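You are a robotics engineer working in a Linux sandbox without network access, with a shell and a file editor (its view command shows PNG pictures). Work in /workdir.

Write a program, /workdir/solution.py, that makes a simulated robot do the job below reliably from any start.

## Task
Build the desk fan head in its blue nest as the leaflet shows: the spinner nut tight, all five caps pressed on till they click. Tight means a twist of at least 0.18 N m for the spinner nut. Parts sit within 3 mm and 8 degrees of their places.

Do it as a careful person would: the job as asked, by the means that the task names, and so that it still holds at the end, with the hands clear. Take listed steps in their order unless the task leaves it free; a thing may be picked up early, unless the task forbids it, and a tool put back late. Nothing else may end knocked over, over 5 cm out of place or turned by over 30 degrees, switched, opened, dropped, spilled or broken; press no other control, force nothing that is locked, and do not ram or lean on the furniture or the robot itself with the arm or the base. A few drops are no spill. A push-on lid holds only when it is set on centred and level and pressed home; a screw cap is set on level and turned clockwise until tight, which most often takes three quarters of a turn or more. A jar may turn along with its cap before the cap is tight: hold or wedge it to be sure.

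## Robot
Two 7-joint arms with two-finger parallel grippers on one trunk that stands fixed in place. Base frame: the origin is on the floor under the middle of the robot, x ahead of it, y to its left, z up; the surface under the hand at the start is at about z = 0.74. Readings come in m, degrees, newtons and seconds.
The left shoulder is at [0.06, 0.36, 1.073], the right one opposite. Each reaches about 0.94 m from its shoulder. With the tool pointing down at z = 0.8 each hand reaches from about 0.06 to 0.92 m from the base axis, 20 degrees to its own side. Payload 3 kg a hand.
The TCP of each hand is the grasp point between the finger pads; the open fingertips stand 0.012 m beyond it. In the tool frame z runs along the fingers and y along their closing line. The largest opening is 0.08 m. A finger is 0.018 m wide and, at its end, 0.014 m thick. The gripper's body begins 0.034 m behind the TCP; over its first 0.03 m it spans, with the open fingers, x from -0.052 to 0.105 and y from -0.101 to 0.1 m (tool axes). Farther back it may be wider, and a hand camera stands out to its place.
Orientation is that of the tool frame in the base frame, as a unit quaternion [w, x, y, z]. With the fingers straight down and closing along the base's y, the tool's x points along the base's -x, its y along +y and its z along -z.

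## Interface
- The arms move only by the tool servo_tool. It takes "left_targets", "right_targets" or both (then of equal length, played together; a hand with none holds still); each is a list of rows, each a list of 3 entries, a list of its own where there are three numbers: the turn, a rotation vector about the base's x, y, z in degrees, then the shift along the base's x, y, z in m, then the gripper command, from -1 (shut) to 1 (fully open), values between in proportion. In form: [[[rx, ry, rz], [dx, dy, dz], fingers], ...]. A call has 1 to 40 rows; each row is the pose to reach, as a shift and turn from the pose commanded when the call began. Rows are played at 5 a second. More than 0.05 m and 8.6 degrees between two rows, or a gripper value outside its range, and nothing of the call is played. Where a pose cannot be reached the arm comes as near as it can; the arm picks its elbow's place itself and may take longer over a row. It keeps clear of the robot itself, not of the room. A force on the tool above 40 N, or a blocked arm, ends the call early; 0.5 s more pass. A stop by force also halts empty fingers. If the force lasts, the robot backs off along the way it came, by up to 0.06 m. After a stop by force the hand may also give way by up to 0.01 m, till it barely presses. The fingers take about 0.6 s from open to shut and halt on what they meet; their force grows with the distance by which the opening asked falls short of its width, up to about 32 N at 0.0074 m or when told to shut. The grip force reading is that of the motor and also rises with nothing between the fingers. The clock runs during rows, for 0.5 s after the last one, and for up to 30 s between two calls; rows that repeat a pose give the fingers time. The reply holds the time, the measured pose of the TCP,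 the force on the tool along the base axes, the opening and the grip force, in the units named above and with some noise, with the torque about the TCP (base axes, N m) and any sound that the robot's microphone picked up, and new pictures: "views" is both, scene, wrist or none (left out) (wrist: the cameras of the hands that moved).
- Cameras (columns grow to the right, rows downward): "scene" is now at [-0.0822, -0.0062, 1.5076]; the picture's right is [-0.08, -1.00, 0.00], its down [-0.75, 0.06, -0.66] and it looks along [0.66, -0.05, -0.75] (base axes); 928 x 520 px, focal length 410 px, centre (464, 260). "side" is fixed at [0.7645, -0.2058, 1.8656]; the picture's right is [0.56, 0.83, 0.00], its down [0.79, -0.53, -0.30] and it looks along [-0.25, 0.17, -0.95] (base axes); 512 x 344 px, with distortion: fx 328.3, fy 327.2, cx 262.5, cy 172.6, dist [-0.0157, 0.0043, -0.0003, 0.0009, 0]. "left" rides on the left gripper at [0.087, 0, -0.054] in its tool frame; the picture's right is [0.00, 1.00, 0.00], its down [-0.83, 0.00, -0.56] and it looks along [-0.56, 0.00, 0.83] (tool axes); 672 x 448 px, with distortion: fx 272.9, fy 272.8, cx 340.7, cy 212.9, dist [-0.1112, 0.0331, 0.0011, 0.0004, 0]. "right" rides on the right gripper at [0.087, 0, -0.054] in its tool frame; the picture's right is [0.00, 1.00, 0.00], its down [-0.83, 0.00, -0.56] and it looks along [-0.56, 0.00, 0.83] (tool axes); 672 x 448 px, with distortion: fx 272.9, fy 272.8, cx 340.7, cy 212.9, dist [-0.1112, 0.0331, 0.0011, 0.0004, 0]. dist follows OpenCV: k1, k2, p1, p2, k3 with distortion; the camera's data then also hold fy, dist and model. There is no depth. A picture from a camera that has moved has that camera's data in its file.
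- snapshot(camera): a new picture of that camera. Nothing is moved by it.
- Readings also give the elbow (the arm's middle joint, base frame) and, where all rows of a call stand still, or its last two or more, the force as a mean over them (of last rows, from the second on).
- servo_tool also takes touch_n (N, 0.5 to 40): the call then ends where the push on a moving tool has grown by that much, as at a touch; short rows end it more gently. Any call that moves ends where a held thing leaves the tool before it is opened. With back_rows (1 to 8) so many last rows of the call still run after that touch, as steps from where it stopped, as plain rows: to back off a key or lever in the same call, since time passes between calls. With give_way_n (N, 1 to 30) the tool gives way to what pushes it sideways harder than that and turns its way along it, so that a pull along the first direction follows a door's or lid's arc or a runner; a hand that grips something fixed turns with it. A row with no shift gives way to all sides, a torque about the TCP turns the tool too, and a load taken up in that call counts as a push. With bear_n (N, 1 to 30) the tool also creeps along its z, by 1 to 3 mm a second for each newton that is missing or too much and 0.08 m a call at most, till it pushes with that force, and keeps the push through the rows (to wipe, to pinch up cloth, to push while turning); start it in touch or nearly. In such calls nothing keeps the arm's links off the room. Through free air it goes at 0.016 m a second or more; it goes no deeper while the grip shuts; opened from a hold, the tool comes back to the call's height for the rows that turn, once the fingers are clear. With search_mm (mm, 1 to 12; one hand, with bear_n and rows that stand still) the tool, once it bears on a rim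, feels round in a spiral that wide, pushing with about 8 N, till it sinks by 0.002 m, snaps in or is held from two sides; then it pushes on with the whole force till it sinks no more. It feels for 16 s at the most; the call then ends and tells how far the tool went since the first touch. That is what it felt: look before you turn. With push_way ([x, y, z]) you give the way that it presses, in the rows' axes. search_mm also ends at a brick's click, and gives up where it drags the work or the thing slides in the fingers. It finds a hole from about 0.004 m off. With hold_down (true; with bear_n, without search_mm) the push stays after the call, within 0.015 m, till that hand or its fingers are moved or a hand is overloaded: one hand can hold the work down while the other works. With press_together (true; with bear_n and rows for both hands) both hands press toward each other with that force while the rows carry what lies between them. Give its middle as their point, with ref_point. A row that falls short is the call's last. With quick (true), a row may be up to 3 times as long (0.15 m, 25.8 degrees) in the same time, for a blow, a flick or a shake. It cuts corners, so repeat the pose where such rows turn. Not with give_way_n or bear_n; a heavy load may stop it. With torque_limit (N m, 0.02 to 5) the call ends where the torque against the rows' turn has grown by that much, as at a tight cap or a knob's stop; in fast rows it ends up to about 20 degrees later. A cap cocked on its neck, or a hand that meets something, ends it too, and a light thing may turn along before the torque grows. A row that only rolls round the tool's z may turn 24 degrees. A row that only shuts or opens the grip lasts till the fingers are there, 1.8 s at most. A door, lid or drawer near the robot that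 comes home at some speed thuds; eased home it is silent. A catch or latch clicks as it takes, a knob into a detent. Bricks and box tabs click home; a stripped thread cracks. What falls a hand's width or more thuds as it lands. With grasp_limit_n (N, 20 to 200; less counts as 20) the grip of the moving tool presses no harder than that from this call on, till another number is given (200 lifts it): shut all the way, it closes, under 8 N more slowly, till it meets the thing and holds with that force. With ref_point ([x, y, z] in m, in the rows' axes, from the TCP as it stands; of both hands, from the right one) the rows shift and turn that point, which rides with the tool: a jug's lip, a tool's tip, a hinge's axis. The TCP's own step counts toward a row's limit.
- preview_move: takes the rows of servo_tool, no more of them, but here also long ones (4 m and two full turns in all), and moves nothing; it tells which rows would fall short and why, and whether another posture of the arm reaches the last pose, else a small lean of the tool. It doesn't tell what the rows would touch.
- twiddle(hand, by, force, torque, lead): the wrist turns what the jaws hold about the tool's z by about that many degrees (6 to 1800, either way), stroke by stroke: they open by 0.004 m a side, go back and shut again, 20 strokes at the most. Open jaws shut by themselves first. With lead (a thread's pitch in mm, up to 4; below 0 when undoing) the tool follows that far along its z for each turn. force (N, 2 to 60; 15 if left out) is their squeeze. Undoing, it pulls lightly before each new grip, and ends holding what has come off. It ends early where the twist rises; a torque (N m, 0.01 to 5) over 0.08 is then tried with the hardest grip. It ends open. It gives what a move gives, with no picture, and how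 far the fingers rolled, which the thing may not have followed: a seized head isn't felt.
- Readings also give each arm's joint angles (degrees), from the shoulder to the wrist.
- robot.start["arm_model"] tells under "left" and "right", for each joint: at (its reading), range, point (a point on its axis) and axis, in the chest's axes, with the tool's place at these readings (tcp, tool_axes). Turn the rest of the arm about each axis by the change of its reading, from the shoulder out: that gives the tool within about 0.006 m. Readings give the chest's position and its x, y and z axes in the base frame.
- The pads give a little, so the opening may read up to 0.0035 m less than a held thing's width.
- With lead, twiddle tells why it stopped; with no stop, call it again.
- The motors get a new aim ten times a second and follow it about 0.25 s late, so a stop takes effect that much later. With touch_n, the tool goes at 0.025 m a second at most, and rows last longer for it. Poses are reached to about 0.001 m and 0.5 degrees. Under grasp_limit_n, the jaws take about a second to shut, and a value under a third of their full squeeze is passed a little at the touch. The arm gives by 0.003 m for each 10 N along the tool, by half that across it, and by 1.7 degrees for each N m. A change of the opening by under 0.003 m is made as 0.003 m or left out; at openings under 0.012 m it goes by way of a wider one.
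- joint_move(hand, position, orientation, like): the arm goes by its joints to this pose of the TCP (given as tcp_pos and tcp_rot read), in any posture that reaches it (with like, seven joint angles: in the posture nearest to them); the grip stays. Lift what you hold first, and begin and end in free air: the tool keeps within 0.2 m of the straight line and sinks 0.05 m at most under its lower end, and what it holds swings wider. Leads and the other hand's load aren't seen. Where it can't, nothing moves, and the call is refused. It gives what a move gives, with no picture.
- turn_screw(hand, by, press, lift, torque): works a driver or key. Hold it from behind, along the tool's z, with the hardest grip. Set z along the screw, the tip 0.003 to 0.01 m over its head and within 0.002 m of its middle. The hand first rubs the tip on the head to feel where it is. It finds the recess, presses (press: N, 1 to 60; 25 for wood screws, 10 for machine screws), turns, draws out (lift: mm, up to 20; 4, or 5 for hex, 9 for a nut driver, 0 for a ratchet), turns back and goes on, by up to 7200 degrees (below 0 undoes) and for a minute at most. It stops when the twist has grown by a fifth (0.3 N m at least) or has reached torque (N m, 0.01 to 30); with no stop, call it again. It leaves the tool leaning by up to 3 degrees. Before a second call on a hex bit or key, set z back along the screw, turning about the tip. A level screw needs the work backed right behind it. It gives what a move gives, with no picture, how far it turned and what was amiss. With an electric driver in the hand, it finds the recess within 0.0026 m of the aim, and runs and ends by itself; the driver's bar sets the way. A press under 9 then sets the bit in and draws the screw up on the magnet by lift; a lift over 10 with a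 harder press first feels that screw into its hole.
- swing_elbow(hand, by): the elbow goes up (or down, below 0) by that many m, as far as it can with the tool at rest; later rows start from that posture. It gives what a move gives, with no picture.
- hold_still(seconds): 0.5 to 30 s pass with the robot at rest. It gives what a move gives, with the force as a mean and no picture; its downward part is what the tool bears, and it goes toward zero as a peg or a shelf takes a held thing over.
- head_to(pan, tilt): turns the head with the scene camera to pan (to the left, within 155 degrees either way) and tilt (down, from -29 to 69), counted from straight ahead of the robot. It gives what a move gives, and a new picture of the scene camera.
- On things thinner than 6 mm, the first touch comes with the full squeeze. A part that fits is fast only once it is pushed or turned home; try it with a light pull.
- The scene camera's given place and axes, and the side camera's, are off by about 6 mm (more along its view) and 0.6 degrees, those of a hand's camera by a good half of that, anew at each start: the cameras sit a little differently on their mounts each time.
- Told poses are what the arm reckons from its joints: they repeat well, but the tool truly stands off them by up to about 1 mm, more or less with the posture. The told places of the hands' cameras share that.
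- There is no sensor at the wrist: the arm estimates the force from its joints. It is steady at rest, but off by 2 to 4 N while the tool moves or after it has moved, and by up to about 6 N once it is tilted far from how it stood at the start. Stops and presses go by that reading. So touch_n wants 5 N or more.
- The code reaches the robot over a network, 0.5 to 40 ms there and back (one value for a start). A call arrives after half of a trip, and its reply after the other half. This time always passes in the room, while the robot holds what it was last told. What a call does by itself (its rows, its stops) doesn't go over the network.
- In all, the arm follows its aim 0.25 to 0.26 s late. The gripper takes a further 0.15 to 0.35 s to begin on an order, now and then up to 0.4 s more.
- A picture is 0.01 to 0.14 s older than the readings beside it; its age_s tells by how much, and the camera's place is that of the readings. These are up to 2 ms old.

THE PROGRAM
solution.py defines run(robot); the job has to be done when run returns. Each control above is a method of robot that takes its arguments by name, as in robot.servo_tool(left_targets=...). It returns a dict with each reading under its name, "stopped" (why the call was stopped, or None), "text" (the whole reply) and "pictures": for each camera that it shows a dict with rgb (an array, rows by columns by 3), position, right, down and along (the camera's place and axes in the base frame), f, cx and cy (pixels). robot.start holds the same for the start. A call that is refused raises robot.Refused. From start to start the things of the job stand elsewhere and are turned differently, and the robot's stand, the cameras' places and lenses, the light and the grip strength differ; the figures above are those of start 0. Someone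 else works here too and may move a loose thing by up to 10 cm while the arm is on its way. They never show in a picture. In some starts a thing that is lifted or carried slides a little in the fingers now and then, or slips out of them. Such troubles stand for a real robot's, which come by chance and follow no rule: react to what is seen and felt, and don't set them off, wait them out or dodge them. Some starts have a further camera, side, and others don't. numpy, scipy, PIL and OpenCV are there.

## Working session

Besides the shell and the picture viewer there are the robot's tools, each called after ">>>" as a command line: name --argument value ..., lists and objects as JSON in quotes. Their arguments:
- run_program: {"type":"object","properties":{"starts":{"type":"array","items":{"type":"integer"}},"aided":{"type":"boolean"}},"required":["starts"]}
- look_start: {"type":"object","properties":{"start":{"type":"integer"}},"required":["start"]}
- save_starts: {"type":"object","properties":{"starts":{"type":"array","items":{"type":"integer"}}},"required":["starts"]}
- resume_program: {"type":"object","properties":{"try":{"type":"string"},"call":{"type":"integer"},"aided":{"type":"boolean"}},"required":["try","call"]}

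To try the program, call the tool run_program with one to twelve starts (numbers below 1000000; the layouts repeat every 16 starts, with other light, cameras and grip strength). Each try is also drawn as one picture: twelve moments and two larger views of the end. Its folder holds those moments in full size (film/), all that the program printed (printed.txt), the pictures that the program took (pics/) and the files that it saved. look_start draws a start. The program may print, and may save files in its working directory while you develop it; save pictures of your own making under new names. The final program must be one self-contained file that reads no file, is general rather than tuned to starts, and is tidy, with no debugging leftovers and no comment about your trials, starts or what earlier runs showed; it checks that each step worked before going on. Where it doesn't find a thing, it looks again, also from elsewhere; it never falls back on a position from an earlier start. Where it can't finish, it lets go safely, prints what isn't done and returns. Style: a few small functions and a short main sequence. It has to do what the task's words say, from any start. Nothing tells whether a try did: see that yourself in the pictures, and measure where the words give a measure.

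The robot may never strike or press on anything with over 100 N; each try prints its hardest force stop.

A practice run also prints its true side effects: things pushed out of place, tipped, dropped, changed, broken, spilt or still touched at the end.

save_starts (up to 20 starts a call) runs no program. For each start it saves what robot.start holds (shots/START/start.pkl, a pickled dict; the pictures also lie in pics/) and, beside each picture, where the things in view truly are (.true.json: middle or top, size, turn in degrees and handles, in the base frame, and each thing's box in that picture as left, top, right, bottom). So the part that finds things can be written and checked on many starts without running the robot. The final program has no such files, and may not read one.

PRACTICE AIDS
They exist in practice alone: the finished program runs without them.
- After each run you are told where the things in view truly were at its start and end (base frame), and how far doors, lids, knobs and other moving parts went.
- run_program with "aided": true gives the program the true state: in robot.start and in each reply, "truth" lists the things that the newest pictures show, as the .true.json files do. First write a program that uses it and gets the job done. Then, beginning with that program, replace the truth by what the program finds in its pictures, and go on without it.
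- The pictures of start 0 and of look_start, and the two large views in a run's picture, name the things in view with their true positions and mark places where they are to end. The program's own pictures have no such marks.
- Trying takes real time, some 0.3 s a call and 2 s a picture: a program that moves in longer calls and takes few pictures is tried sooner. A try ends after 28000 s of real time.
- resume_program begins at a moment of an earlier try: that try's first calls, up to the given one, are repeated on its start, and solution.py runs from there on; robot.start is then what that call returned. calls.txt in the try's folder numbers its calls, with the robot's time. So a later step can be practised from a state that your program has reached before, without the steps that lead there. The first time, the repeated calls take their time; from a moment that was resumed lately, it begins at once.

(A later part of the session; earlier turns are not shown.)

```bash
cd /workdir; cat src/50_* src/52_* src/55_* src/60_*
```

```text
# ---------------------------------------------------------------- fitting shapes to pictures

def edge_marks(view, shape, frame, screens=()):
    """The shape's visible marks in this view, with their pixels, outward directions and whether they are outline."""
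    eye = view.camera[:3, 3]
    chosen, outline = shape.visible(carry(inverse(frame), eye))
    points = carry(frame, shape.marks[chosen])
    pixels = view.project(points)
    free = view.inside(pixels, 4)
    for screen, place in screens:
        free[free] = ~screen.hides(carry(inverse(place), eye), carry(inverse(place), points[free]))
    chosen, outline, points, pixels = chosen[free], outline[free], points[free], pixels[free]
    along = view.project(points + shape.tangents[chosen] @ frame[:3, :3].T * 0.1 * MM) - pixels
    outward = view.project(points + (shape.side_a + shape.side_b)[chosen] @ frame[:3, :3].T * 0.1 * MM) - pixels
    across = unit(along)[:, ::-1] * [1, -1]
    across *= np.where((across * outward).sum(1, keepdims=True) < 0, -1, 1)
    scale = np.linalg.norm(along, axis=1) * np.linalg.norm(points - eye, axis=1) / (0.1 * MM * view.focal[0])
    return chosen, pixels, across, outline, shape.weights[chosen] * np.minimum(scale, 1)


def find_edges(view, pixels, across, reach, colour=None, outline=None):
    """How far along each direction the most likely edge lies, in pixels, and how clear it is (0 to 1)."""
    steps = np.arange(-reach - 2.5, reach + 2.6, 0.5)
    line = pixels[:, None] + across[:, None] * steps[:, None]
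    sideways = across[:, None, ::-1] * [1, -1]
    colours = sum(sample(view.rgb, line + k * sideways) for k in (-1, 0, 1)) / 3
    slope = np.linalg.norm(colours[:, 3:] - colours[:, :-3], axis=2)
    slope = (slope[:, 1:] + slope[:, :-1]) / 2
    before, middle, after = slope[:, 1:-3], slope[:, 2:-2], slope[:, 3:-1]
    offsets = steps[4:-4] + 0.25 * (after - before) / np.maximum(2 * middle - before - after, 1e-6)
    clear = np.where((middle >= before) & (middle > after), np.clip((middle - 5) / 20, 0, 1) * (1 + middle / 150), 0)
    if colour:
        own = colour(colours)
        clear *= np.where(outline[:, None], 0.15 + 0.85 * np.clip(own[:, :-8] - own[:, 8:], 0, 1), 0.1 + 0.6 * own[:, :-8] * own[:, 8:])
    best = (clear * np.exp(-0.5 * (steps[4:-4] / (0.7 * reach)) ** 2)).argmax(1)
    rows = np.arange(len(best))
    return np.clip(offsets[rows, best], -reach - 1, reach + 1), np.minimum(clear[rows, best], 1)


def nudge(change):
    return pose(change[:3], Rotation.from_rotvec(change[3:]).as_matrix())


def fit(sightings, guess, freedom, reaches=(6, 4, 3, 2, 2), pivot=None):
    """Refines a pose until the shape's edges lie on those in the pictures.

    sightings are (view, shape, screens) triples; freedom tells how far the guess may be off along (mm) and about (degrees)
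    its own axes or those of the pivot. Returns the pose and the share of the outline that the pictures confirm.
    """
    spread = np.maximum(np.r_[np.array(freedom[:3]) * MM, np.radians(freedom[3:])], 1e-7)
    pivot = guess if pivot is None else pivot
    change, agreement, local = np.zeros(6), 0.0, inverse(pivot) @ guess
    for reach in reaches:
        found = []
        for view, shape, screens in sightings:
            chosen, pixels, across, outline, weights = edge_marks(view, shape, pivot @ nudge(change) @ local, screens)
            if len(chosen):
                offsets, clear = find_edges(view, pixels, across, reach, shape.colour, outline)
                found.append((view, shape.marks[chosen], pixels + across * offsets[:, None], across, weights, clear, outline))
        if not found:
            return guess, 0.0
        weights, clear, outline = (np.concatenate([entry[k] for entry in found]) for k in (4, 5, 6))

        def misses(trial):
            frame = pivot @ nudge(trial) @ local
            return np.concatenate([((view.project(carry(frame, marks)) - seen) * across).sum(1) for view, marks, seen, across, *_ in found])

        miss = misses(change)
        slopes = np.stack([(misses(change + step) - miss) / 1e-6 for step in np.eye(6) * 1e-6], 1)
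        step = np.zeros(6)
        for tolerance in reach * np.array([1, 0.5, 0.3, 0.3]):
            trust = weights * clear / (1 + ((miss + slopes @ step) / tolerance) ** 2) ** 2 / (0.5 * reach) ** 2
            step = -np.linalg.solve(slopes.T @ (slopes * trust[:, None]) + np.diag(spread ** -2),
                                    slopes.T @ (trust * miss) + change / spread ** 2)
        change += step
        counted = weights * np.where(outline, 1, 0.3)
        agreement = (counted * (np.abs(miss + slopes @ step) < 0.9) * (clear > 0.2)).sum() / max(counted.sum(), 1e-9)
    return pivot @ nudge(change) @ local, agreement


def locate(views, shape, guess, freedom, screens=(), **options):
    """fit for one shape in views of the hands' cameras."""
    return fit([(view, shape, [*view.screens, *screens]) for view in views], guess, freedom, **options)


def silhouette(view, shape, frame):
    """The pixels that a shape covers."""
    mask = np.zeros(view.rgb.shape[:2], np.uint8)
    corners = carry(frame, shape.triangles.reshape(-1, 3))
    ahead = ((corners - view.camera[:3, 3]) @ view.camera[:3, 2] > 10 * MM).reshape(-1, 3).all(1)
    for triangle in np.clip(view.project(corners), -2000, 3000).reshape(-1, 3, 2)[ahead]:
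        cv2.fillConvexPoly(mask, np.round(triangle * 16).astype(np.int32), 1, cv2.LINE_8, 4)
    return mask > 0


class Patch:
    """A coarse cut-out of a view round a place, on which silhouettes are scored: +1 on the colour, -1 off it."""

    def __init__(self, view, place, colour, screens=(), cell=2.2 * MM, size=64, ignore=None):
        eye = view.camera[:3, 3]
        ahead = unit(place - eye)
        right = unit(np.cross(view.camera[:3, 1], ahead))
        step = cell / np.linalg.norm(place - eye)
        axes = np.stack([right * step, np.cross(ahead, right) * step, ahead], 1)
        axes[:, 2] -= axes[:, :2].sum(1) * size / 2
        self.size, self.cell, self.matrix = size, cell, np.linalg.inv(axes) @ np.c_[np.eye(3), -eye]
        ticks = (np.arange(3 * size) + 0.5) / 3
        rays = np.stack([*np.meshgrid(ticks, ticks), np.ones((3 * size, 3 * size))], -1) @ axes.T
        pixels = view.project(eye + rays)
        known = view.inside(pixels) * (1.0 if ignore is None else 1 - sample(ignore, pixels))
        own, known = (image.reshape(size, 3, size, 3).mean((1, 3)).ravel() for image in (colour(sample(view.rgb, pixels)), known))
        self.evidence = np.float32((2 * ramp(own, 0, 0.6) - 1) * known)
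        self.depth = np.full(size * size, np.inf)
        for screen, frame in screens:
            local = rays[1::3, 1::3].reshape(-1, 3) @ frame[:3, :3]
            self.depth = np.minimum(self.depth, screen.depths(carry(inverse(frame), eye), local))

    def score(self, points, frames):
        """The balance of each pose's silhouette, in square mm."""
        x, y, z = np.float32(self.matrix @ frames).swapaxes(0, 1) @ np.float32(np.c_[points, np.ones(len(points))].T)
        cells = np.clip(y / z, 0, self.size - 1).astype(int) * self.size + np.clip(x / z, 0, self.size - 1).astype(int)
        cells[z > self.depth[cells]] = 0
        covered = np.zeros((len(frames), self.size ** 2), np.float32)
        covered[np.arange(len(frames))[:, None], cells] = 1
        return covered[:, 1:] @ self.evidence[1:] * (self.cell / MM) ** 2


def evolve(score, seeds, middle, spread, rounds=14, size=500):
    """The pose with the best score, bred from the seeds; spread (mm and degrees, about the middle) shrinks on the way."""
    random = np.random.default_rng(0)
    frames = seeds[np.argsort(-score(seeds))]
    for age in range(rounds):
        parents = frames[:max(int(60 * 0.75 ** age), 2)]
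        steps = random.normal(size=(len(parents), size // len(parents), 6)) * spread * 0.87 ** age
        steps[:, 0] = 0
        changes = poses(steps[..., :3].reshape(-1, 3) * MM + middle, steps[..., 3:].reshape(-1, 3)) @ shift(*-middle)
        broods = parents[:, None] @ changes.reshape(len(parents), -1, 4, 4)
        values = score(broods.reshape(-1, 4, 4)).reshape(len(parents), -1)
        frames = broods[np.arange(len(parents)), values.argmax(1)][np.argsort(-values.max(1))]
    return frames[0], values.max()

# ---------------------------------------------------------------- the hand and its camera

FINGER_EDGES = np.array([[(8.37, 1.5, 9.97), (8.37, 8.06, 9.97)], [(8.37, 9.26, 8.97), (8.37, 9.39, -4.38)],
                         [(-8.37, 1.5, -5.38), (-8.37, 6.74, -5.38)], [(6.87, 7.95, -5.38), (-6.87, 7.94, -5.38)],
                         [(8.37, 14.33, 7.97), (8.37, 14.35, -3.38)], [(9.03, 16.76, -8), (10.02, 24.39, -21)],
                         [(-9.03, 9.05, -8), (-10.02, 14.9, -18)]]) * MM


def both_fingers(points, width):
    """Points on one finger, given from its pad's face, as points on both in the tool frame."""
    points = np.asarray(points) + [0, width / 2, 0]
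    return np.concatenate([points, points * [1, -1, 1]])


def finger_shape(width):
    """The fingers and the palm, as something that hides what lies behind it."""
    sections = [(-36, 12, 14, 30), (-22, 11.5, 12, 27), (-6.6, 10, 7.5, 17), (-6.4, 9.5, -0.4, 15.5), (11, 9.5, -0.4, 15.5)]
    rings = np.array([[(-x, near, z), (x, near, z), (x, far, z), (-x, far, z)] for z, x, near, far in sections]) * MM
    rings += [0, width / 2, 0]
    return Shape([loft(rings), loft(rings * [-1, -1, 1]), block((-20, 20), (-100, 100), (-60, -34))], spacing=1)


def mount_from_fingers(views):
    """Where the camera truly sits on the hand, from the fingers' edges at several openings."""
    grid = np.array(list(itertools.product(np.arange(-12, 12.1, 1.0), repeat=3))) * MM
    spots = [(8.4, y, z) for y in (2, 8.3) for z in (-4, 2, 9)] + [(x, y, -5.4) for x in (-7, 0) for y in (2, 7)]
    lit = [(8.4, 10.5, z) for z in (-4, 2, 8)] + [(x, 9.3, -5.4) for x in (-6, 0, 6)] + [(8.4, 5, 11.5), (-10, 4, -5.4)]
    contrast, sightings = 0, []
    for view in views:
        view.camera = inverse(view.tool) @ view.camera
        starts, ends = (both_fingers(FINGER_EDGES[:, k], view.width) for k in (0, 1))
        sightings.append((view, Shape([], [(a, b, (1, 0, -1)) for a, b in zip(starts, ends)], spacing=MM), ()))
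    for view, (points, sign) in itertools.product(views, ((spots, -1), (lit, 1))):
        places = both_fingers(np.array(points) * MM, view.width) + grid[:, None]
        contrast += sign * sample(np.minimum(view.rgb.mean(2), 130), view.project(places)).mean(1)
    frame, agreement = fit(sightings, pose(grid[contrast.argmax()]), (4, 4, 4, 0.25, 0.25, 0.25), (5, 4, 3, 2, 2))
    return inverse(frame) @ views[0].camera, agreement


# ---------------------------------------------------------------- the parts

def ramp(values, low, high):
    return np.clip((values - low) / (high - low), 0, 1)


def warm_colour(low, high, strength):
    """A test for colours between red (0) and yellow (1) that gives 0 to 1 for each pixel."""
    def test(pixels):
        red, green, blue = np.moveaxis(pixels, -1, 0)
        hue = (green - blue) / np.maximum(red - blue, 1)
        return ramp((red - blue) / (red + blue + 10), strength, strength + 0.15) * ramp(hue, low, low + 0.1) * ramp(hue, high, high - 0.1)
    return test


def dark(pixels):
    return ramp(pixels.max(-1), 110, 45)


def white(pixels):
    return ramp(pixels.min(-1), 128, 180)


def cream(pixels):
    return ramp(pixels[..., 0] / (pixels[..., 2] + 1), 1.03, 1.1) * ramp(pixels.min(-1), 70, 100)


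RED, ORANGE, YELLOW = warm_colour(-0.5, 0.22, 0.2), warm_colour(0.18, 0.75, 0.15), warm_colour(0.68, 1.4, 0.15)
STUDS = circle(90.0, 0, 4, phase=45)[:, :2]
HUB_POCKETS = [turn("z", yaw) @ shift(18.9 * MM, 0, 12 * MM) for yaw in range(0, 360, 60)]
RACK_POCKETS = [shift(-19.6 * MM, y * MM, 22 * MM) for y in range(-125, 126, 50)]
VANE = np.array([(5, 6.9, 13.5, 87.5), (9, 7.2, 14.7, 83.9), (13, 7.5, 17.4, 79.9), (18, 7.8, 22.5, 73.9), (23, 7.9, 29, 67.7),
                 (28, 8.1, 35.5, 60.4), (33, 8.5, 41.1, 52.7), (38, 8.8, 44.9, 44.6), (43, 9.1, 46.4, 37.3), (47, 9.2, 41.8, 35.9),
                 (50, 9.3, 32.9, 35.7), (52.5, 9.5, 21.7, 35.5)])


def blade_shape():
    """Root block, peg and vane; the origin is under the block, x runs outward. VANE holds x, z, chord and pitch."""
    rings = []
    for x, z, chord, pitch in VANE:
        _, along, normal = turn("x", pitch)[:3, :3].T
        middle = np.array([x, 0, z]) + np.outer(np.linspace(-0.5, 0.5, 5), chord * along)
        rings.append(np.r_[middle - 0.88 * normal, middle[::-1] + 0.88 * normal] * MM)
    return Shape([block((-4.85, 4.85), (-5.84, 5.84), (0, 13.5)), block((-2.75, 2.75), (-4.25, 4.25), (-9.8, 0)), loft(rings)], colour=ORANGE)


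def pocket_lines(pockets):
    mouth = np.array([(-2.88, -4.4, 0), (2.88, -4.4, 0), (2.88, 4.4, 0), (-2.88, 4.4, 0)]) * MM
    return [line for pocket in pockets for line in drawn_loop(carry(pocket, mouth) / MM)]


def hub_shape():
    return Shape([lathe([(26.3, 0), (26.3, 12)], 24)], pocket_lines(HUB_POCKETS) + drawn_loop(circle(6.0, 12, 6, phase=30)), spacing=MM)


def rack_shape():
    rails = [block((-28.6, -10.6), (-145, 145), (3, 22)), block((13, 32), (-135, 152), (3, 13.5))]
    return Shape([block((-35, 35), (-168, 168), (0, 3))] + rails, pocket_lines(RACK_POCKETS), spacing=2 * MM)


def back_shape():
    pieces = [lathe([(84.2, 70), (84.2, 74.3), (80, 74.3), (80, 70)], 48, hollow=True)]
    for stud in STUDS:
        pieces += [lathe([(7.3, 70.7), (7.3, 74.3)], 16, stud), lathe([(2.45, 74.3), (2.45, 115.2), (1.65, 116)], 12, stud)]
    shaft = [lathe([(12, 58), (12, 58.4)], 24), lathe([(5.75, 58.4), (5.75, 78.6)], 6), lathe([(3.85, 78.6), (3.85, 110.6), (3.05, 111.4)], 12)]
    return Shape(pieces + shaft, spacing=2 * MM)


def nest_shape():
    pocket = drawn_loop(circle(28.4 * 2 ** 0.5, 29.4, 4, phase=45))
    return Shape([block((-41.7, 41.7), (-55.4, 55.4), (0, 6.6)), block((-41, 41), (-40, 40), (6.6, 29.4))], pocket, spacing=2 * MM)


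def frame_pieces(height):
    """A rim with four lugs."""
    lugs = [lathe([(7.05, 0), (7.05, height), (3.05, height), (3.05, 0)], 16, stud, hollow=True) for stud in STUDS]
    return [lathe([(84.6, 0), (84.6, height), (80.6, height), (80.6, 0)], 48, hollow=True)] + lugs


SHAPES = {
    "back": back_shape(),
    "nest": nest_shape(),
    "rack": rack_shape(),
    "leaflet": Shape([loft([block((-4, 190), (-220, 220), (0, 1))[0][:4], block((145, 175), (-220, 220), (268, 269))[0][:4]])], spacing=1),
    "spacer": Shape([lathe([(12, 0), (12, 8.9), (6.3, 8.9), (5.8, 8.3), (5.8, 0)], hollow=True)], spacing=MM),
    "hub": hub_shape(),
    "blade": blade_shape(),
    "disc": Shape([lathe([(24.3, 0), (24.3, 9), (4.6, 9), (4.3, 8.5), (4.3, 0)], 48, hollow=True)], colour=ORANGE, spacing=MM),
    "nut": Shape([lathe([(14.4, 0), (14.4, 14.9), (12.5, 17)])], spacing=MM),
    "ring": Shape(frame_pieces(29.7), colour=YELLOW, spacing=2 * MM),
    "guard": Shape(frame_pieces(3.9) + [lathe([(18, 20), (18, 31.7)]), lathe([(3.8, 31.7), (3.8, 37.6)], 12)], spacing=2 * MM),
    "stud cap": Shape([lathe([(7, 0), (7, 11.8), (5, 14)], 24)], colour=RED, spacing=MM),
    "centre cap": Shape([lathe([(17, 0), (17, 8.7), (13.9, 10.4)])], colour=YELLOW, spacing=MM),
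}
BULKS = {**SHAPES, "back": Shape(SHAPES["back"].pieces + [lathe([(60, 52), (82, 70), (60, 60)]), block((-27.4, 27.4), (-27.4, 27.4), (8.5, 52))], spacing=1),
         "guard": Shape(SHAPES["guard"].pieces + [lathe([(82, 2), (75, 9), (64, 17), (18, 22)])], spacing=1)}
CLOUDS = {kind: shape.scatter({"leaflet": 14, "nest": 4, "back": 4, "rack": 4, "guard": 4, "ring": 4}.get(kind, 2.2) * MM) for kind, shape in BULKS.items()}
BLADE_MIDDLE = CLOUDS["blade"].mean(0)
LYING = turn("y", 16.6) @ turn("x", -44.3)


class Thing:
    """Something on the bench or on the fan."""

    def __init__(self, kind, frame):
        self.kind, self.frame = kind, frame

    def cloud(self):
        return carry(self.frame, CLOUDS[self.kind])

    def middle(self):
        return self.cloud().mean(0)


def cloud_of(things):
    return np.concatenate([np.zeros((1, 3))] + [thing.cloud() for thing in things])
```

```bash
cd /workdir; cat src/70_* src/74_*
```

```text
# ---------------------------------------------------------------- finding things

def band(x, y, inner, outer):
    return (np.hypot(x, y) >= inner) & (np.hypot(x, y) < outer)


def lugs(x, y, radius):
    return band(np.abs(x) - STUDS[0, 0], np.abs(y) - STUDS[0, 1], 0, radius)


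def rim_sign(x, y):
    return band(x, y, 80, 85) | lugs(x, y, 7), band(x, y, 88, 95) & ~lugs(x, y, 11)


def hub_sign(x, y):
    holes = band(x, y, 0, 5) | band(x, y, 16, 22) & (np.abs(wrap(np.degrees(np.arctan2(y, x)), 60)) < 13)
    return holes, band(x, y, 0, 25) & ~holes


def rack_sign(x, y):
    plate = (np.abs(x) < 35) & (np.abs(y) < 168)
    return plate, (np.abs(x) < 60) & (np.abs(y) < 193) & ~plate


def leaflet_sign(x, y):
    sheet = (np.abs(x - 12) < 12) & (np.abs(y) < 212)
    return sheet, (np.abs(x + 3) < 27) & (np.abs(y) < 240) & ~sheet


def round_sign(hole, radius):
    return lambda x, y: (band(x, y, hole + 0.5 * bool(hole), radius), band(x, y, 0, hole - 1) | band(x, y, radius + 5, radius + 8))


# For each kind as seen from above: its colour, the height (mm) at which it shows, a function that gives the areas with and
# without that colour, the grid's cell (mm) and the turns to try.
SIGNS = {
    "back": (dark, 72, rim_sign, 2, range(-45, 45, 3)),
    "leaflet": (cream, 4, leaflet_sign, 4, range(-30, 31, 2)),
    "rack": (cream, 10, rack_sign, 3, range(-90, 90, 3)),
    "ring": (YELLOW, 28, rim_sign, 2, range(-45, 45, 3)),
    "guard": (dark, 3, rim_sign, 2, range(-45, 45, 3)),
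    "disc": (ORANGE, 9, round_sign(4.6, 24), 1.5, [0]),
    "hub": (dark, 12, hub_sign, 1.5, range(-30, 30, 6)),
    "nut": (dark, 14, round_sign(0, 14), 1.5, [0]),
    "spacer": (white, 9, round_sign(6, 12), 1.5, [0]),
    "centre cap": (YELLOW, 9, round_sign(0, 17), 1.5, [0]),
    "stud cap": (RED, 12, round_sign(0, 7), 1.5, [0]),
    "blade": (ORANGE, 12, lambda x, y: (band(x, y, 0, 20), None), 3, [0]),
}


def shade(view, screens, grow=7):
    """1 where any of these shapes is in the picture, else 0."""
    mask = np.zeros(view.rgb.shape[:2], np.float32)
    for shape, frame in screens:
        mask[silhouette(view, shape, frame)] = 1
    return cv2.dilate(mask, np.ones((grow, grow)))


def screens_of(things, kinds):
    return [(BULKS[thing.kind], thing.frame) for thing in things if thing.kind in kinds]


def raised(things):
    """The shapes of the things that stand high enough to hide the bench behind them."""
    return [(BULKS[thing.kind], thing.frame) for thing in things if thing.kind == "back" or thing.frame[2, 3] > TABLE + 50 * MM]


def top_view(views, area, height, cell, things=(), blank=()):
    """The area as seen from straight above, sharp at that height, with the bench at grey 128: places, colours and cover.

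    The blank shapes and what no view shows come out as plain bench.
    """
    ticks = [np.arange(low, high, cell * MM) for low, high in area]
    places = np.stack([*np.meshgrid(*ticks, indexing="ij"), np.full([len(axis) for axis in ticks], TABLE + height * MM)], -1)
    colours, cover = 128e-12, 1e-12
    for view in views:
        pixels = view.project(places)
        free = (1 - shade(view, view.screens + screens_of(things, ["leaflet"]))) * (1 - 0.999 * shade(view, raised(things) + screens_of(things, ["guard"])))
        weight = unit(view.camera[:3, 3] - places)[..., 2] ** 14 * view.inside(pixels, 2) * sample(free, pixels)
        if (weight > 1e-4).any():
            picture = sample(view.rgb, pixels)
            picture *= 128 / np.median(picture[weight > 1e-4][:, 1])
            picture += (128 - picture) * sample(shade(view, blank, 5), pixels)[..., None]
            colours, cover = colours + picture * weight[..., None], cover + weight
    return places, np.broadcast_to(colours / np.expand_dims(cover, -1), places.shape), cover


def candidates(kind, views, area, things, count):
    """The likeliest poses of a kind of thing in the area, with their scores, away from the known things."""
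    colour, height, sign, cell, yaws = SIGNS[kind]
    wider = np.array(area) + np.array([-1, 1]) * (0.1 if len(yaws) > 10 else 0.03)
    places, picture, _ = top_view(views, wider, height, cell, things, raised(things) + screens_of(things, ["disc", "blade"] * (kind == "blade")))
    ticks = np.arange(-(252 // cell), 252 // cell + 1) * cell
    grid = np.stack([*np.meshgrid(ticks, ticks, indexing="ij"), np.zeros((len(ticks),) * 2)], -1)
    scores, shown = [], np.float32(colour(picture))
    for yaw in yaws:
        on, off = sign(*np.moveaxis(carry(turn("z", -yaw), grid), -1, 0)[:2])
        kernel = on / on.sum() - (0 if off is None else off / off.sum())
        trim = int(min(np.flatnonzero(kernel.any(axis))[0] for axis in (0, 1))) - 1
        scores.append(cv2.filter2D(shown, -1, kernel[trim:-trim, trim:-trim], borderType=cv2.BORDER_CONSTANT))
    best = np.max(scores, 0)
    allowed = ((places[..., :2] >= np.array(area)[:, 0]) & (places[..., :2] <= np.array(area)[:, 1])).all(-1)
    peaks = np.argwhere(allowed & (best > 0.08) & (best == cv2.dilate(best, np.ones((11, 11)))))
    low = cloud_of(thing for thing in things if kind != "blade" or thing.kind == "leaflet")
    low = low[low[:, 2] < TABLE + 45 * MM, :2]
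    peaks = [(i, j) for i, j in sorted(peaks.tolist(), key=lambda peak: -best[tuple(peak)])[:60]
             if np.linalg.norm(low - places[i, j, :2], axis=1).min() > 5 * MM][:count]
    return [(shift(*places[i, j, :2], TABLE) @ turn("z", yaws[np.argmax([score[i, j] for score in scores])]), best[i, j]) for i, j in peaks]


def best_views(views, place, things=(), count=3):
    """The views that show this place most steeply and freely."""
    around = place + circle(20 * MM, 0, 6)

    def worth(view):
        eye, seen = view.camera[:3, 3], view.inside(view.project(around), 6)
        for shape, frame in view.screens + screens_of(things, ["back", "leaflet"]):
            seen &= ~shape.hides(carry(inverse(frame), eye), carry(inverse(frame), around))
        return (seen.mean() + 0.05 * view.inside(view.project(place))) * unit(eye - place)[2] ** 2

    ranked = sorted(((worth(view), index) for index, view in enumerate(views)), reverse=True)[:count]
    return [views[index] for value, index in ranked if value > 0.3 * ranked[0][0]]


def refine(thing, views, things):
    """Fits a thing that lies on the bench to the views; gives its pose and how well they agree."""
    views = best_views(views, thing.middle(), things)
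    freedom = {"blade": (3, 3, 3, 6, 6, 6), "rack": (3, 3, 1, 0, 0, 1), "back": (4, 4, 5, 0, 0, 3)}
    freedom = freedom.get(thing.kind, (4, 4, 0.7, 0, 0, 3 * (len(SIGNS[thing.kind][4]) > 1)))
    near = [other for other in things if other is not thing and (other.kind == "rack" or np.linalg.norm(other.middle() - thing.middle()) < 0.08)]
    return locate(views, SHAPES[thing.kind], thing.frame, freedom, screens_of(near, set(SHAPES) - {"back"}))


def search_blade(views, place, things):
    """The pose in which a blade near this place covers the most orange."""
    place, points = place + [0, 0, 12 * MM], CLOUDS["blade"]
    patches = [Patch(view, place, ORANGE, view.screens + screens_of(things, ["rack"]), ignore=shade(view, screens_of(things, ["blade", "disc"]), 3))
               for view in best_views(views, place, things)]
    resting = [turn("z", yaw) @ rest for yaw in range(0, 360, 15) for rest in (LYING, np.eye(4))]
    seeds = np.concatenate([resting * 4, poses(np.zeros((1200, 3)), Rotation.random(1200, 0).as_rotvec(degrees=True))]) @ shift(*-BLADE_MIDDLE)
    random = np.random.default_rng(0)
    seeds[:, :2, 3] += place[:2] + random.normal(size=(len(seeds), 2)) * 4 * MM
    seeds[:, 2, 3] += TABLE - carry(seeds, points[::9])[..., 2].min(1) + (random.random(len(seeds)) < 0.35) * 10 * MM

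    def score(frames):
        sunk = np.maximum(TABLE - carry(frames, points[::9])[..., 2].min(1) - MM, 0) / MM
        return sum(patch.score(points, frames) for patch in patches) / max(len(patches), 1) - 30 * sunk

    return evolve(score, seeds, BLADE_MIDDLE, np.array([3, 3, 3, 10, 10, 10]))[0]


def find(kind, views, area, things):
    """One more thing of this kind in the area, besides the known things, or None."""
    found = []
    for frame, score in candidates(kind, views, area, things, 4):
        if kind == "leaflet":
            return Thing(kind, frame) if score > 0.3 else None
        if kind == "blade":
            frame = search_blade(views, frame[:3, 3], things)
        for guess in [frame, frame @ turn("z", 180)][:1 + (kind == "rack")]:
            fitted, agreement = refine(Thing(kind, guess), views, things)
            log('   cand', kind, show(fitted), round(score, 2), round(agreement, 2))  # dev
            found += [(agreement + score, Thing(kind, fitted))] * int(agreement > 0.35)
        if found and (kind == "blade" or score > 0.5 and agreement > 0.6):
            break
    return max(found, key=lambda entry: entry[0])[1] if found else None


def bench_area(views, back):
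    """The limits in x and y of the grey top round the fan."""
    centre = back.frame[:2, 3]
    places, picture, cover = top_view(views, ((centre[0] - 0.4, centre[0] + 0.2), (centre[1] - 0.8, centre[1] + 0.8)), 0, 5)
    picture = cv2.blur(picture, (3, 3))
    tint = np.abs(2 * picture[..., 1] - picture[..., 0] - picture[..., 2]) / (picture[..., 1] + 1)
    grey = np.where((tint < 0.045) & (picture[..., 1] > 85), 1.0, -1.0) * (cover > 1e-6)
    rows, columns = np.cumsum(grey[:, 70:-70].mean(1)), np.cumsum(grey[50:].mean(0))
    return (places[rows[:60].argmin(), 0, 0], centre[0] + 0.3), (places[0, columns[:130].argmin(), 1], places[0, 190 + columns[190:].argmax(), 1])


# ---------------------------------------------------------------- grips

# Boxes round the hand, as limits in x, y and z of the tool frame; those of a finger are counted from its pad's face.
FINGER_BOXES = np.array([[(-9.2, 9.2), (0, 14.5), (-7, 12.4)], [(-10, 10), (7, 21), (-14, -4.5)], [(-12, 12), (10, 28), (-36, -12)]]) * MM
BODY_BOXES = np.array([[(-25, 25), (-102, 102), (-110, -34)], [(-32, 32), (-88, 88), (-155, -60)], [(-52, 0), (-17, 17), (-79, -43)],
                       [(77, 108), (-15, 15), (-82, -47)], [(30, 80), (-8, 8), (-100, -66)], [(-44, 44), (-44, 44), (-290, -109)]]) * MM

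# How often a part repeats round its axis, its width in the fingers, the height of the TCP on it, the height of its seat
# over the bench and how far above that it is let go (all in mm), and the steepest lean of the tool that sets it in well.
Part = namedtuple("Part", "symmetry width grasp seat drop lean")
PARTS = {
    "back": Part(1, 7.7, 100.0, 0.0, 0, 8),
    "spacer": Part(24, 24.0, 13.7, 58.4, 12, 24),
    "hub": Part(6, 52.6, 15.5, 67.3, 0, 24),
    "blade": Part(1, 11.7, 14.5, 79.3, 0, 0),
    "disc": Part(24, 48.6, 14.6, 92.8, 0, 24),
    "nut": Part(24, 28.8, 16.8, 102.5, 8, 0),
    "ring": Part(4, 4.0, 31.0, 74.3, 8, 32),
    "guard": Part(4, 36.0, 35.5, 104.0, 0, 32),
    "stud cap": Part(24, 14.0, 17.0, 108.2, 5.8, 24),
    "centre cap": Part(24, 34.0, 14.5, 135.7, 3.7, 16),
}

# tool is the tool's pose on the part as it lies, held its pose on the part once the fingers are shut (None if not known).
Grip = namedtuple("Grip", "tool held width opening cost")


def fingertips(tool, opening):
    """The height of the fingers' lowest corner over the bench."""
    return tool[2, 3] - TABLE - np.abs(tool[2, :3]) @ [9.2 * MM, opening / 2 + 14.5 * MM, 12.4 * MM]


def skyline(points):
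    """The highest of the points in each small cell of the bench."""
    points = points[np.argsort(-points[:, 2])]
    return points[np.unique(np.floor(points[:, :2] / (2 * MM)) @ [1, 1e4], return_index=True)[1]]


def box_gap(tool, boxes, points):
    """The gap between the points and boxes in the tool frame, on their way straight down to the tool's pose."""
    axes = tool[:3, :3].T
    normals = np.r_[axes, np.cross(axes, (0, 0, 1))]
    normals = np.r_[normals, -normals]
    normals = unit(normals[(np.linalg.norm(normals, axis=1) > 0.05) & (normals[:, 2] < 0.02)])
    middles, halves = carry(tool, boxes.mean(2)), np.ptp(boxes, axis=2) / 2
    extents = halves @ np.abs(axes) + 15 * MM
    low, high = (middles - extents).min(0), (middles + extents).max(0)
    points = points[(points[:, 2] > low[2]) & (np.abs(points[:, :2] - (low + high)[:2] / 2) < (high - low)[:2] / 2).all(1)]
    faces = middles @ normals.T + halves @ np.abs(normals @ axes.T).T
    return ((normals @ points.T)[:, None] - faces.T[..., None]).max(0).min(initial=15 * MM), low[2] + 15 * MM - TABLE


def room(tool, width, opening, points):
    """The gap between the hand and the points or the bench; gaps to the hand's body count for less than those to the fingers."""
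    finger = FINGER_BOXES + [(0, 0), (width / 2, opening / 2), (0, 0)]
    gap, height = box_gap(tool, np.r_[finger, -finger * [[-1], [1], [-1]]], points)
    return min(gap, 0.5 * min(box_gap(tool, BODY_BOXES, points))) if height > -2 * MM else -1.0


def wrist_room(chain, joints, points):
    """For each posture, the gap between the points and the links behind the hand."""
    _, places, axes = chain.forward(joints)
    forearm = unit(places[:, 3] - places[:, 5])
    balls = np.stack([places[:, 5] + side * axes[:, 5] + back * forearm for side in (0, 0.08) for back in (0, 0.1, 0.2)], 1)
    points = points[points[:, 2] > TABLE + 50 * MM][::4]
    offsets = balls[:, :, None] - points
    offsets[..., 2] = np.maximum(offsets[..., 2], 0)
    return np.linalg.norm(offsets, axis=3).min((1, 2), initial=1) - 58 * MM


def spins(kind):
    return [turn("z", yaw) for yaw in np.arange(0, 360, 360 / PARTS[kind].symmetry)]


def part_grips(thing, leans, offsets=((0, 0),)):
    """Grips across a round part, or across the ring's wall between two lugs; offsets shift the hand along and up (mm)."""
    part = PARTS[thing.kind]
    places = [turn("z", yaw) for yaw in range(0, 360 // part.symmetry, 15)]
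    if thing.kind == "ring":
        places = [turn("z", yaw) @ shift(x=82.6 * MM) @ turn("z", side) for yaw in range(-30, 31, 12) for side in (-90, 90)]
    grips = []
    for place, lean, (x, z), gap in itertools.product(places, leans, offsets, (5, 2.5)[:1 + (len(places) == 1)]):
        tool = downward(lean=lean)
        tool = place @ shift(x * MM, 0, (part.grasp + z - 12.4 + np.abs(tool[2, :3]) @ [9.2, 0, 12.4]) * MM) @ tool
        grips.append(Grip(tool, tool, part.width * MM, (part.width + 2 * gap) * MM, 0.7 * abs(lean / 12) ** 1.5 + 0.4 * (5 - gap + abs(x) + z)))
    return grips


def setting_grips(thing):
    steepest = PARTS[thing.kind].lean
    return part_grips(thing, range(-steepest, steepest + 1, 8))


def root_grips(blade):
    """Grips on the outer half of an upright blade's root, which leave room for its neighbours in the hub."""
    places = [(shift(9 * MM, 0, height * MM) @ downward(yaw), yaw / 180 + (height - 14.5) / 4) for height in (14.5, 17.5, 20.5) for yaw in (0, 180)]
    return [Grip(tool, tool, 11.7 * MM, 20 * MM, cost) for tool, cost in places if tilt(blade.frame) < 20]


def upright(blade):
    """The pose of a lying blade once it has been stood on its peg."""
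    return shift(*blade.frame[:2, 3], TABLE + 10.2 * MM) @ turn("z", heading(blade.frame)) @ shift(2 * MM, 2 * MM)


def upending_grips(blade, points):
    """Grips that turn a lying blade upright as they shut on its root."""
    crowded = cKDTree(points).query(carry(upright(blade) @ shift(x=-2 * MM), CLOUDS["blade"]))[0].min() < 2 * MM
    if crowded or blade.frame[2, :3] @ LYING[2, :3] < np.cos(np.radians(13)) or blade.frame[2, 3] > TABLE + 14 * MM:
        return []
    return [Grip(inverse(blade.frame) @ upright(blade) @ shift(5 * MM, 0, 4 * MM) @ downward(yaw), shift(5 * MM, 0, 11 * MM) @ downward(yaw),
                 11.7 * MM, 32 * MM, yaw / 90) for yaw in (0, 180)]


def pinching_grips(blade):
    """Grips that pinch a blade between two opposite spots, however it lies."""
    cloud, grips = blade.cloud(), []
    for x, depth, yaw, lean in itertools.product((0, 4, 14, 24, 38), (5, 9), range(0, 360, 15), range(-36, 37, 12)):
        tool = shift(*carry(blade.frame, np.array([x, 0, 4 + x / 10]) * MM)) @ downward(heading(blade.frame) + yaw, lean) @ shift(z=-depth * MM)
        tool[2, 3] += max(1.2 * MM - fingertips(tool, 0), 0)
        local = carry(inverse(tool), cloud)
        strip = local[(np.abs(local[:, 0]) < 11 * MM) & (local[:, 2] < 14 * MM) & (local[:, 2] > -10 * MM)]
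        pad = strip[(np.abs(strip[:, 0]) < 8 * MM) & (strip[:, 2] < 11.5 * MM) & (strip[:, 2] > -4 * MM)]
        if len(pad) < 30:
            continue
        low, high = pad[pad[:, 1] < pad[:, 1].min() + MM].mean(0), pad[pad[:, 1] > pad[:, 1].max() - MM].mean(0)
        width, extent = np.ptp(pad[:, 1]), np.ptp(strip[:, 1])
        skew, at_root = np.hypot(*(high - low)[::2]) / width, x < 10 and yaw % 180 == 0
        if at_root or skew < 0.35 and extent < width + 3 * MM:
            tool = inverse(blade.frame) @ tool @ shift(y=strip[:, 1].min() + extent / 2)
            doubt = (not at_root) * (1 + 3 * skew + (extent - width) / (3 * MM)) + (depth - 5) / 5
            grips.append(Grip(tool, None, width, extent + 7 * MM, (lean / 24) ** 2 + doubt))
    return grips


def any_grips(thing):
    """Grips that will do for moving a thing aside."""
    if thing.kind == "blade":
        return pinching_grips(thing)
    if thing.kind == "back":
        return setting_grips(thing)
    return part_grips(thing, range(-42, 43, 6), ((0, 0), (-5, 0), (5, 0), (0, 3))[:1 if thing.kind == "ring" else 4])
```

```bash
cd /workdir; cat src/76_* src/78_* src/80_*
```

```text
# ---------------------------------------------------------------- planning

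# Where a part is to go: the thing that takes it, its seats in that thing's frame, and how far above a seat it is let go.
Goal = namedtuple("Goal", "base seats drop")
Way = namedtuple("Way", "cost arm thing frame grip joints")
AWKWARD = 6


def aloft(tool, height=TRAVEL):
    return shift(z=max(height - tool[2, 3], 0)) @ tool


def hover_height(kind, seat):
    """How far above its seat a part is clear of all that stands round it."""
    top = TABLE + (128 if seat[2, 3] > TABLE + 40 * MM else 58) * MM
    return max(top - seat[2, 3] - CLOUDS[kind][:, 2].min(), 20 * MM)


def rate(arm, tools, grips, points):
    """What it costs to bring the open hand straight down to each pose, and the joints that do it."""
    tools, points = np.reshape(tools, (-1, 4, 4)), skyline(points)
    joints, reached = arm.chain.solve(tools)
    gaps = np.array([room(tool, grip.width, grip.opening, points) if ok else -1 for tool, grip, ok in zip(tools, grips, reached)])
    costs, chosen = np.full(len(tools), np.inf), np.flatnonzero(gaps > 0.8 * MM)
    for some in np.array_split(chosen, len(chosen) // 200 + 1) if len(chosen) else ():
        posture, reached = arm.chain.solve([aloft(tool) for tool in tools[some]], joints[some])
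        gap = np.minimum(gaps[some], 0.3 * wrist_room(arm.chain, joints[some], points))
        costs[some] = np.where(reached & (gap > 0.8 * MM), 3 * ramp(gap, 6 * MM, 0) ** 2, np.inf)
        costs[some] += arm.chain.strain(joints[some]) + 0.3 * arm.chain.strain(posture)
    return costs, joints


def rate_seats(arm, goal, grips, points):
    """The costs and joints for setting a part in each of the goal's seats (columns) with each grip (rows)."""
    seats = [goal.base.frame @ seat @ shift(z=goal.drop) for seat in goal.seats]
    costs, joints = rate(arm, [seat @ grip.held for grip in grips for seat in seats],
                         [grip._replace(opening=grip.width + 5 * MM) for grip in grips for _ in seats], points)
    return costs.reshape(len(grips), -1), joints.reshape(len(grips), -1, 7)


def best_way(bench, thing, grips, goal=None, like=None):
    """The cheapest way to take a thing so that it can go into the goal, or None; like is a way to stay close to."""
    if not grips or goal and not goal.seats:
        return None
    points, ways = bench.cloud(without=thing), []
    frames, rows = zip(*[(thing.frame @ spin, row) for row in range(len(grips)) for spin in spins(thing.kind)])
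    tools = [frame @ grips[row].tool for frame, row in zip(frames, rows)]
    for arm in [like.arm] if like else bench.arms:
        costs, joints = rate(arm, tools, [grips[row] for row in rows], points)
        costs += np.array([grips[row].cost for row in rows]) + bench.whims(len(rows))
        if like:
            costs += np.array([apart(tool, like.frame @ like.grip.tool) for tool in tools]) @ [100, 0.2]
        usable = sorted({row for row, cost in zip(rows, costs) if np.isfinite(cost)})
        if goal and usable:
            setting = np.full(len(grips), np.inf)
            setting[usable] = rate_seats(arm, goal, [grips[row] for row in usable], points)[0].min(1)
            costs += setting[list(rows)]
        best = costs.argmin()
        ways += [Way(costs[best], arm, thing, frames[best], grips[rows[best]], joints[best])] * int(np.isfinite(costs[best]))
    return min(ways, key=lambda way: way.cost, default=None)


def fan_goal(bench, kind):
    """The free seats for this kind of part on the fan."""
    part = PARTS[kind]
    base = bench.built({"back": "nest", "blade": "hub", "stud cap": "guard", "centre cap": "guard"}.get(kind, "back"))[0]
    places = [shift(z=(part.seat - (PARTS[base.kind].seat if base.kind in PARTS else 0)) * MM) @ turn("z", 30 * (kind == "hub"))]
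    if kind in ("blade", "stud cap"):
        places = HUB_POCKETS if kind == "blade" else [shift(*stud * MM) @ places[0] for stud in STUDS]
    free = [place for place in places if all(apart(base.frame @ place, other.frame)[0] > 8 * MM for other in bench.built(kind))]
    return Goal(base, [place @ spin for place in free for spin in spins(kind)], part.drop * MM)


def rack_goal(bench, blade):
    """The rack's pockets into which a blade can be lowered."""
    rack = bench.built("rack")[0]
    tree = cKDTree(cloud_of(thing for thing in bench.loose if thing is not blade))
    free = [pocket for pocket in RACK_POCKETS if apart(rack.frame @ pocket, blade.frame)[0] > 8 * MM
            and tree.query(carry(rack.frame @ pocket @ np.array([shift(z=z * MM) for z in (0, 10, 20, 30)]), CLOUDS["blade"]))[0].min() > 4 * MM]
    return Goal(rack, free, 5.5 * MM)


def handy_pockets(bench, goal):
    """Those of the rack goal's pockets from which an arm can take a blade to the hub."""
    blades = [Thing("blade", goal.base.frame @ pocket) for pocket in goal.seats]
    return goal._replace(seats=[pocket for pocket, blade in zip(goal.seats, blades)
                                if best_way(bench, blade, root_grips(blade), fan_goal(bench, "blade"))])


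def choices(bench, kind):
    """Lists of things, each with a function that gives its grips and a goal (None: a free spot), the most direct first."""
    things, goal = [thing for thing in bench.loose if thing.kind == kind], fan_goal(bench, kind)
    if kind == "blade":
        yield [(blade, root_grips, goal) for blade in things]
        rack = handy_pockets(bench, rack_goal(bench, Thing(kind, pose())))
        yield [(blade, root_grips, rack) for blade in things]
        yield [(blade, lambda lying: upending_grips(lying, bench.cloud(without=lying)), rack) for blade in things]
    else:
        yield [(thing, setting_grips, goal) for thing in things]
    yield [(thing, any_grips, None) for thing in things]
    tree = cKDTree(cloud_of(things))
    yield [(other, any_grips, None) for other in bench.loose if other.kind != kind and tree.query(other.cloud())[0].min() < 25 * MM]


def next_move(bench, kind):
    """The next move toward having a part of this kind on the fan: a way, the function that gave its grip, and a goal."""
    for choice in choices(bench, kind):
        moves = [(best_way(bench, thing, grips(thing), goal), grips, goal) for thing, grips, goal in choice]
        moves = [move for move in moves if move[0]]
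        if moves:
            return min(moves, key=lambda move: move[0].cost)
    raise Failed(f"no {kind} can be taken")


def stranded(bench):
    """The loose parts that will be hard to get at once the fan stands complete in its nest."""
    trial, nest = copy.copy(bench), bench.built("nest")[0].frame
    trial.fan, trial.loose, trial.setbacks = [Thing(kind, nest @ shift(z=PARTS[kind].seat * MM)) for kind in ("back", "ring", "guard")], [], 0
    near = [thing for thing in bench.loose if thing.kind != "back" and np.linalg.norm((thing.middle() - nest[:3, 3])[:2]) < 0.17]
    return [thing for thing in near if not (way := best_way(trial, thing, any_grips(thing))) or way.cost > AWKWARD]


def free_spots(bench, kind):
    """Places on the bench with room for a part, and how unhandy each is."""
    grid = np.array(list(itertools.product(*(np.arange(low + 50 * MM, high - 50 * MM, 15 * MM) for low, high in bench.area))))
    radius = np.linalg.norm((CLOUDS[kind] - CLOUDS[kind].mean(0))[:, :2], axis=1).max()
    gap = np.minimum(cKDTree(bench.cloud()[:, :2]).query(grid)[0], grid[:, 0] - bench.area[0][0]) - radius
    reaches = np.array([np.linalg.norm(grid - arm.chain.shoulder[:2], axis=1) for arm in bench.arms])
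    fan = bench.built("nest")[0].frame[:2, 3]
    builder = np.argmin([np.linalg.norm(fan - arm.chain.shoulder[:2]) for arm in bench.arms])
    costs = (4 * ramp(gap, 0.05, 0) + 4 * ramp(np.linalg.norm(grid - fan, axis=1) - radius, 0.24, 0.1) + bench.whims(len(grid))
             + 30 * np.maximum((reaches.min(0) if kind == "blade" else reaches[builder] - radius / 2) - 0.74, 0))
    return grid[gap > 8 * MM], costs[gap > 8 * MM]


def resting_pose(bench, arm):
    """A tool pose, with its joints, in which the part in the hand just clears a free spot of the bench."""
    kind, held, cloud = arm.load.kind, arm.load.frame, arm.load.cloud()
    attitudes = [pose(rotation=held[:3, :3].T)]
    if kind == "blade":
        attitudes = [downward(0, lean, roll) for lean in range(-30, 31, 15) for roll in (-18, 0, 18)]
        attitudes = sorted(attitudes, key=lambda tool: -(tool @ held)[2, :3] @ (turn("y", 20) @ turn("x", -25))[2, :3])[:4]
    spots, worth = free_spots(bench, kind)
    worth = worth + 30 * np.maximum(np.linalg.norm(spots - arm.chain.shoulder[:2], axis=1) - 0.76, 0) + np.linalg.norm(spots - arm.tool[:2, 3], axis=1)
    grip, tools, extra = Grip(None, None, arm.width, arm.width + 10 * MM, 0), [], []
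    for spot, (rank, attitude), yaw in itertools.product(np.argsort(worth)[:40:4], enumerate(attitudes), range(0, 1 if kind == "back" else 360, 30)):
        tool = turn("z", yaw) @ attitude
        turned = carry(tool, cloud)
        tool = shift(*spots[spot] - turned.mean(0)[:2], TABLE - turned[:, 2].min() + (3 if kind == "blade" else 0) * MM) @ tool
        tool[2, 3] += max(0.8 * MM - fingertips(tool, grip.opening), 0)
        tools.append(tool)
        extra.append(worth[spot] + 0.5 * rank)
    if tools:
        costs, joints = rate(arm, tools, [grip] * len(tools), bench.cloud())
        best = (costs + extra).argmin()
        if np.isfinite(costs[best]):
            return tools[best], joints[best]
    raise Failed(f"there is no free spot for the {kind}")


# ---------------------------------------------------------------- the bench

class Bench:
    """The arms and all that is known about the bench: its fixtures, the fan as far as it is built, and the loose parts."""

    def __init__(self, robot):
        self.arms = [Arm(robot, side) for side in ("left", "right")]
        self.fixtures, self.fan, self.loose, self.area = [], [], [], None
        self.setbacks, self.random = 0, np.random.default_rng(0)

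    def built(self, kind):
        return [thing for thing in self.fixtures + self.fan if thing.kind == kind]

    def things(self, without=None):
        return [thing for thing in self.fixtures + self.fan + self.loose if thing is not without]

    def cloud(self, without=None):
        return cloud_of(self.things(without))

    def adjust(self, base, frame):
        """Corrects where a thing is, along with what has been built on it."""
        change = frame @ inverse(base.frame)
        for thing in self.fan[self.fan.index(base):] if base in self.fan else [base]:
            thing.frame = change @ thing.frame

    def whims(self, count):
        """Random costs that make a new try differ from one that failed."""
        return self.random.random(count) * 0.7 * min(self.setbacks, 4)


# ---------------------------------------------------------------- moving about

def expect(condition, trouble):
    if not condition:
        raise Failed(trouble)


def check_load(arm):
    """Makes sure that the fingers still have their part."""
    if arm.load and arm.width < 0.5 * arm.load.width:
        kind, arm.load = arm.load.kind, None
        raise Failed(f"the {kind} has slipped out of the fingers")


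def arrive(arm, target):
    check_load(arm)
    distance, angle = apart(arm.tool, target)
    expect(distance < 4 * MM and angle < 3, f"the {arm.side} hand did not get where it was to go")


def lower(arm, target, speed=0.025, touch=10):
    """Feels its way down to the target, on past stops that were no touch; tells how far above the target it ends."""
    for _ in range(6):
        height = arm.tool[2, 3]
        if arm.line(target, speed, rest=1, touch_n=touch) or height - arm.tool[2, 3] < 0.7 * MM or arm.tool[2, 3] < target[2, 3] + 0.3 * MM:
            break
    return arm.tool[2, 3] - target[2, 3]


def rise(bench, arm):
    """Takes the hand up into the free air, drawing its load out from under the fan first."""
    if arm.tool[2, 3] > TRAVEL - 10 * MM:
        return
    arm.line(shift(z=15 * MM) @ arm.aim, 0.04)
    for back in bench.built("back") if arm.load else ():
        points = carry(arm.tool, arm.load.cloud()) - back.frame[:3, 3]
        overlap = 104 * MM - np.linalg.norm(points[:, :2], axis=1).min()
        if overlap > 0 and points[:, 2].min() < 50 * MM and np.linalg.norm(points[:, :2].mean(0)) > 60 * MM:
            arm.line(shift(*unit(points[:, :2].mean(0)) * overlap) @ arm.aim, 0.025, touch_n=10)
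    arm.line(aloft(arm.aim), 0.15)
    check_load(arm)


def park(bench, arm):
    tool = shift(0.3, np.copysign(0.6, arm.chain.shoulder[1]), 1.05) @ downward()
    if apart(arm.tool, tool)[0] > 10 * MM:
        rise(bench, arm)
        arm.swing(tool, arm.chain.solve(tool)[0])


def travel(bench, arm, target, joints):
    """Brings the hand down to the target from straight above."""
    for other in bench.arms:
        if other is not arm:
            park(bench, other)
    rise(bench, arm)
    arm.swing(aloft(target), arm.chain.solve(aloft(target), joints)[0])
    arrive(arm, aloft(target))
    if target[2, 3] < TRAVEL:
        arm.line(aloft(target, TABLE + 0.19), 0.1)
        lower(arm, target)
        arrive(arm, target)


def passable(bench, arm, target):
    """Whether hand and load can go straight to the target."""
    tools, points = np.array([between(arm.aim, target, share) for share in np.linspace(0.2, 1, 5)]), bench.cloud()
    if arm.load and cKDTree(points).query(carry(tools, arm.load.cloud()[::3]))[0].min() < 6 * MM:
        return False
    joints, reached = arm.chain.solve(tools, arm.joints)
    points = skyline(points)
    return (reached.all() and wrist_room(arm.chain, joints, points).min() > 10 * MM
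            and min(room(tool, arm.width, arm.width, points) for tool in tools) > 4 * MM)


def look_round(bench, arm):
    """Views from both sides of where the hand hovers, and last from there."""
    hover, views = arm.aim, []
    across = hover[:3, 1]
    along = unit(np.cross(across, (0, 0, -1)))
    for side in (-1, 1):
        steps = [(-60, 40), (-35, 30), (0, 40), (40, 40), (-50 * side, 0), (-25 * side, -20)]
        places = (shift(*(x * along + side * y * across) * MM + (0, 0, z * MM)) @ hover for x, y in steps for z in (10, 40))
        place = next((place for place in places if passable(bench, arm, place)), None)
        if place is not None:
            arm.line(place, 0.12, rest=1)
            views.append(arm.look())
            arm.line(hover, 0.12, rest=1)
    arrive(arm, hover)
    return views + [arm.look()]


# ---------------------------------------------------------------- surveying the bench

def calibrate(bench, arm):
    """Finds out how the camera sits on the hand."""
    for x in (0.4, 0.46, 0.52):
        tool = shift(x, np.copysign(0.9 - x, arm.chain.shoulder[1]), 1.05) @ downward()
        arm.swing(tool, arm.chain.solve(tool)[0])
        views = []
        for width in (0.02, 0.05, 0.08):
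            arm.open(width, 6)
            views.append(arm.look())
        mount, agreement = mount_from_fingers(views)
        log('mount', arm.side, show(mount), round(agreement, 2))  # dev
        if agreement > 0.7:
            arm.mount = mount
            break
    park(bench, arm)


def scan(bench, arm):
    """Views from above of this arm's side of the bench, with the bench's top made a neutral grey."""
    row, views = (0.38, 0.12) if arm.side == "left" else (-0.54, -0.32, -0.1), []
    for x, y, lean in [(0.52, y, -20) for y in row] + [(0.78, y, -34) for y in row[::-1]]:
        x, y = np.array([x, y]) + bench.random.uniform(-0.03, 0.03, 2) * (bench.setbacks > 0)
        tools = [shift(x - back, y, 1.02) @ downward(180 + yaw, lean) for back in (0, 0.05) for yaw in (0, -15, 15, -30, 30)]
        joints, reached = arm.chain.solve(tools)
        if reached.any():
            travel(bench, arm, tools[reached.argmax()], joints[reached.argmax()])
            views.append(arm.look())
    places = np.stack([*np.meshgrid(np.linspace(0.55, 0.85, 20), np.linspace(-0.5, 0.35, 50)), np.full((50, 20), TABLE)], -1)
    gains = 128 / np.median(np.concatenate([sample(view.rgb, view.project(places))[view.inside(view.project(places))] for view in views]), 0)
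    arm.gains = arm.gains * gains
    for view in views:
        view.rgb *= gains
    return views


def survey(bench):
    """Looks the whole bench over and finds its fixtures and all parts that are not yet on the fan."""
    views = [view for arm in bench.arms for view in scan(bench, arm)]
    keep('survey', views)  # dev
    if not bench.fixtures:
        back = find("back", views, ((0.4, 1.0), (-0.5, 0.4)), [])
        expect(back, "the fan's back is not to be seen")
        back.frame[2, 3] = TABLE
        bench.fixtures, bench.fan, bench.area = [Thing("nest", back.frame)], [back], bench_area(views, back)
    bench.fixtures, bench.loose, area = bench.built("nest"), [], np.array(bench.area) + (-0.01, 0.01)
    behind = ((bench.fixtures[0].frame[0, 3] + 0.12, 1.3), area[1])
    for kind in ("leaflet", "rack"):
        bench.fixtures += filter(None, [find(kind, views, behind if kind == "leaflet" else area, bench.things())])
    expect(bench.built("rack"), "the blades' rack is not to be seen")
    for kind in ("back", "ring", "guard", "disc", "hub", "nut", "spacer", "centre cap", "stud cap", "blade"):
        for _ in range(COUNTS[kind] - len(bench.built(kind))):
            bench.loose += filter(None, [find(kind, views, area, bench.things())])
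    log('survey', [(t.kind, mm(t.frame[:3, 3], 0)) for t in bench.things()])  # dev
```

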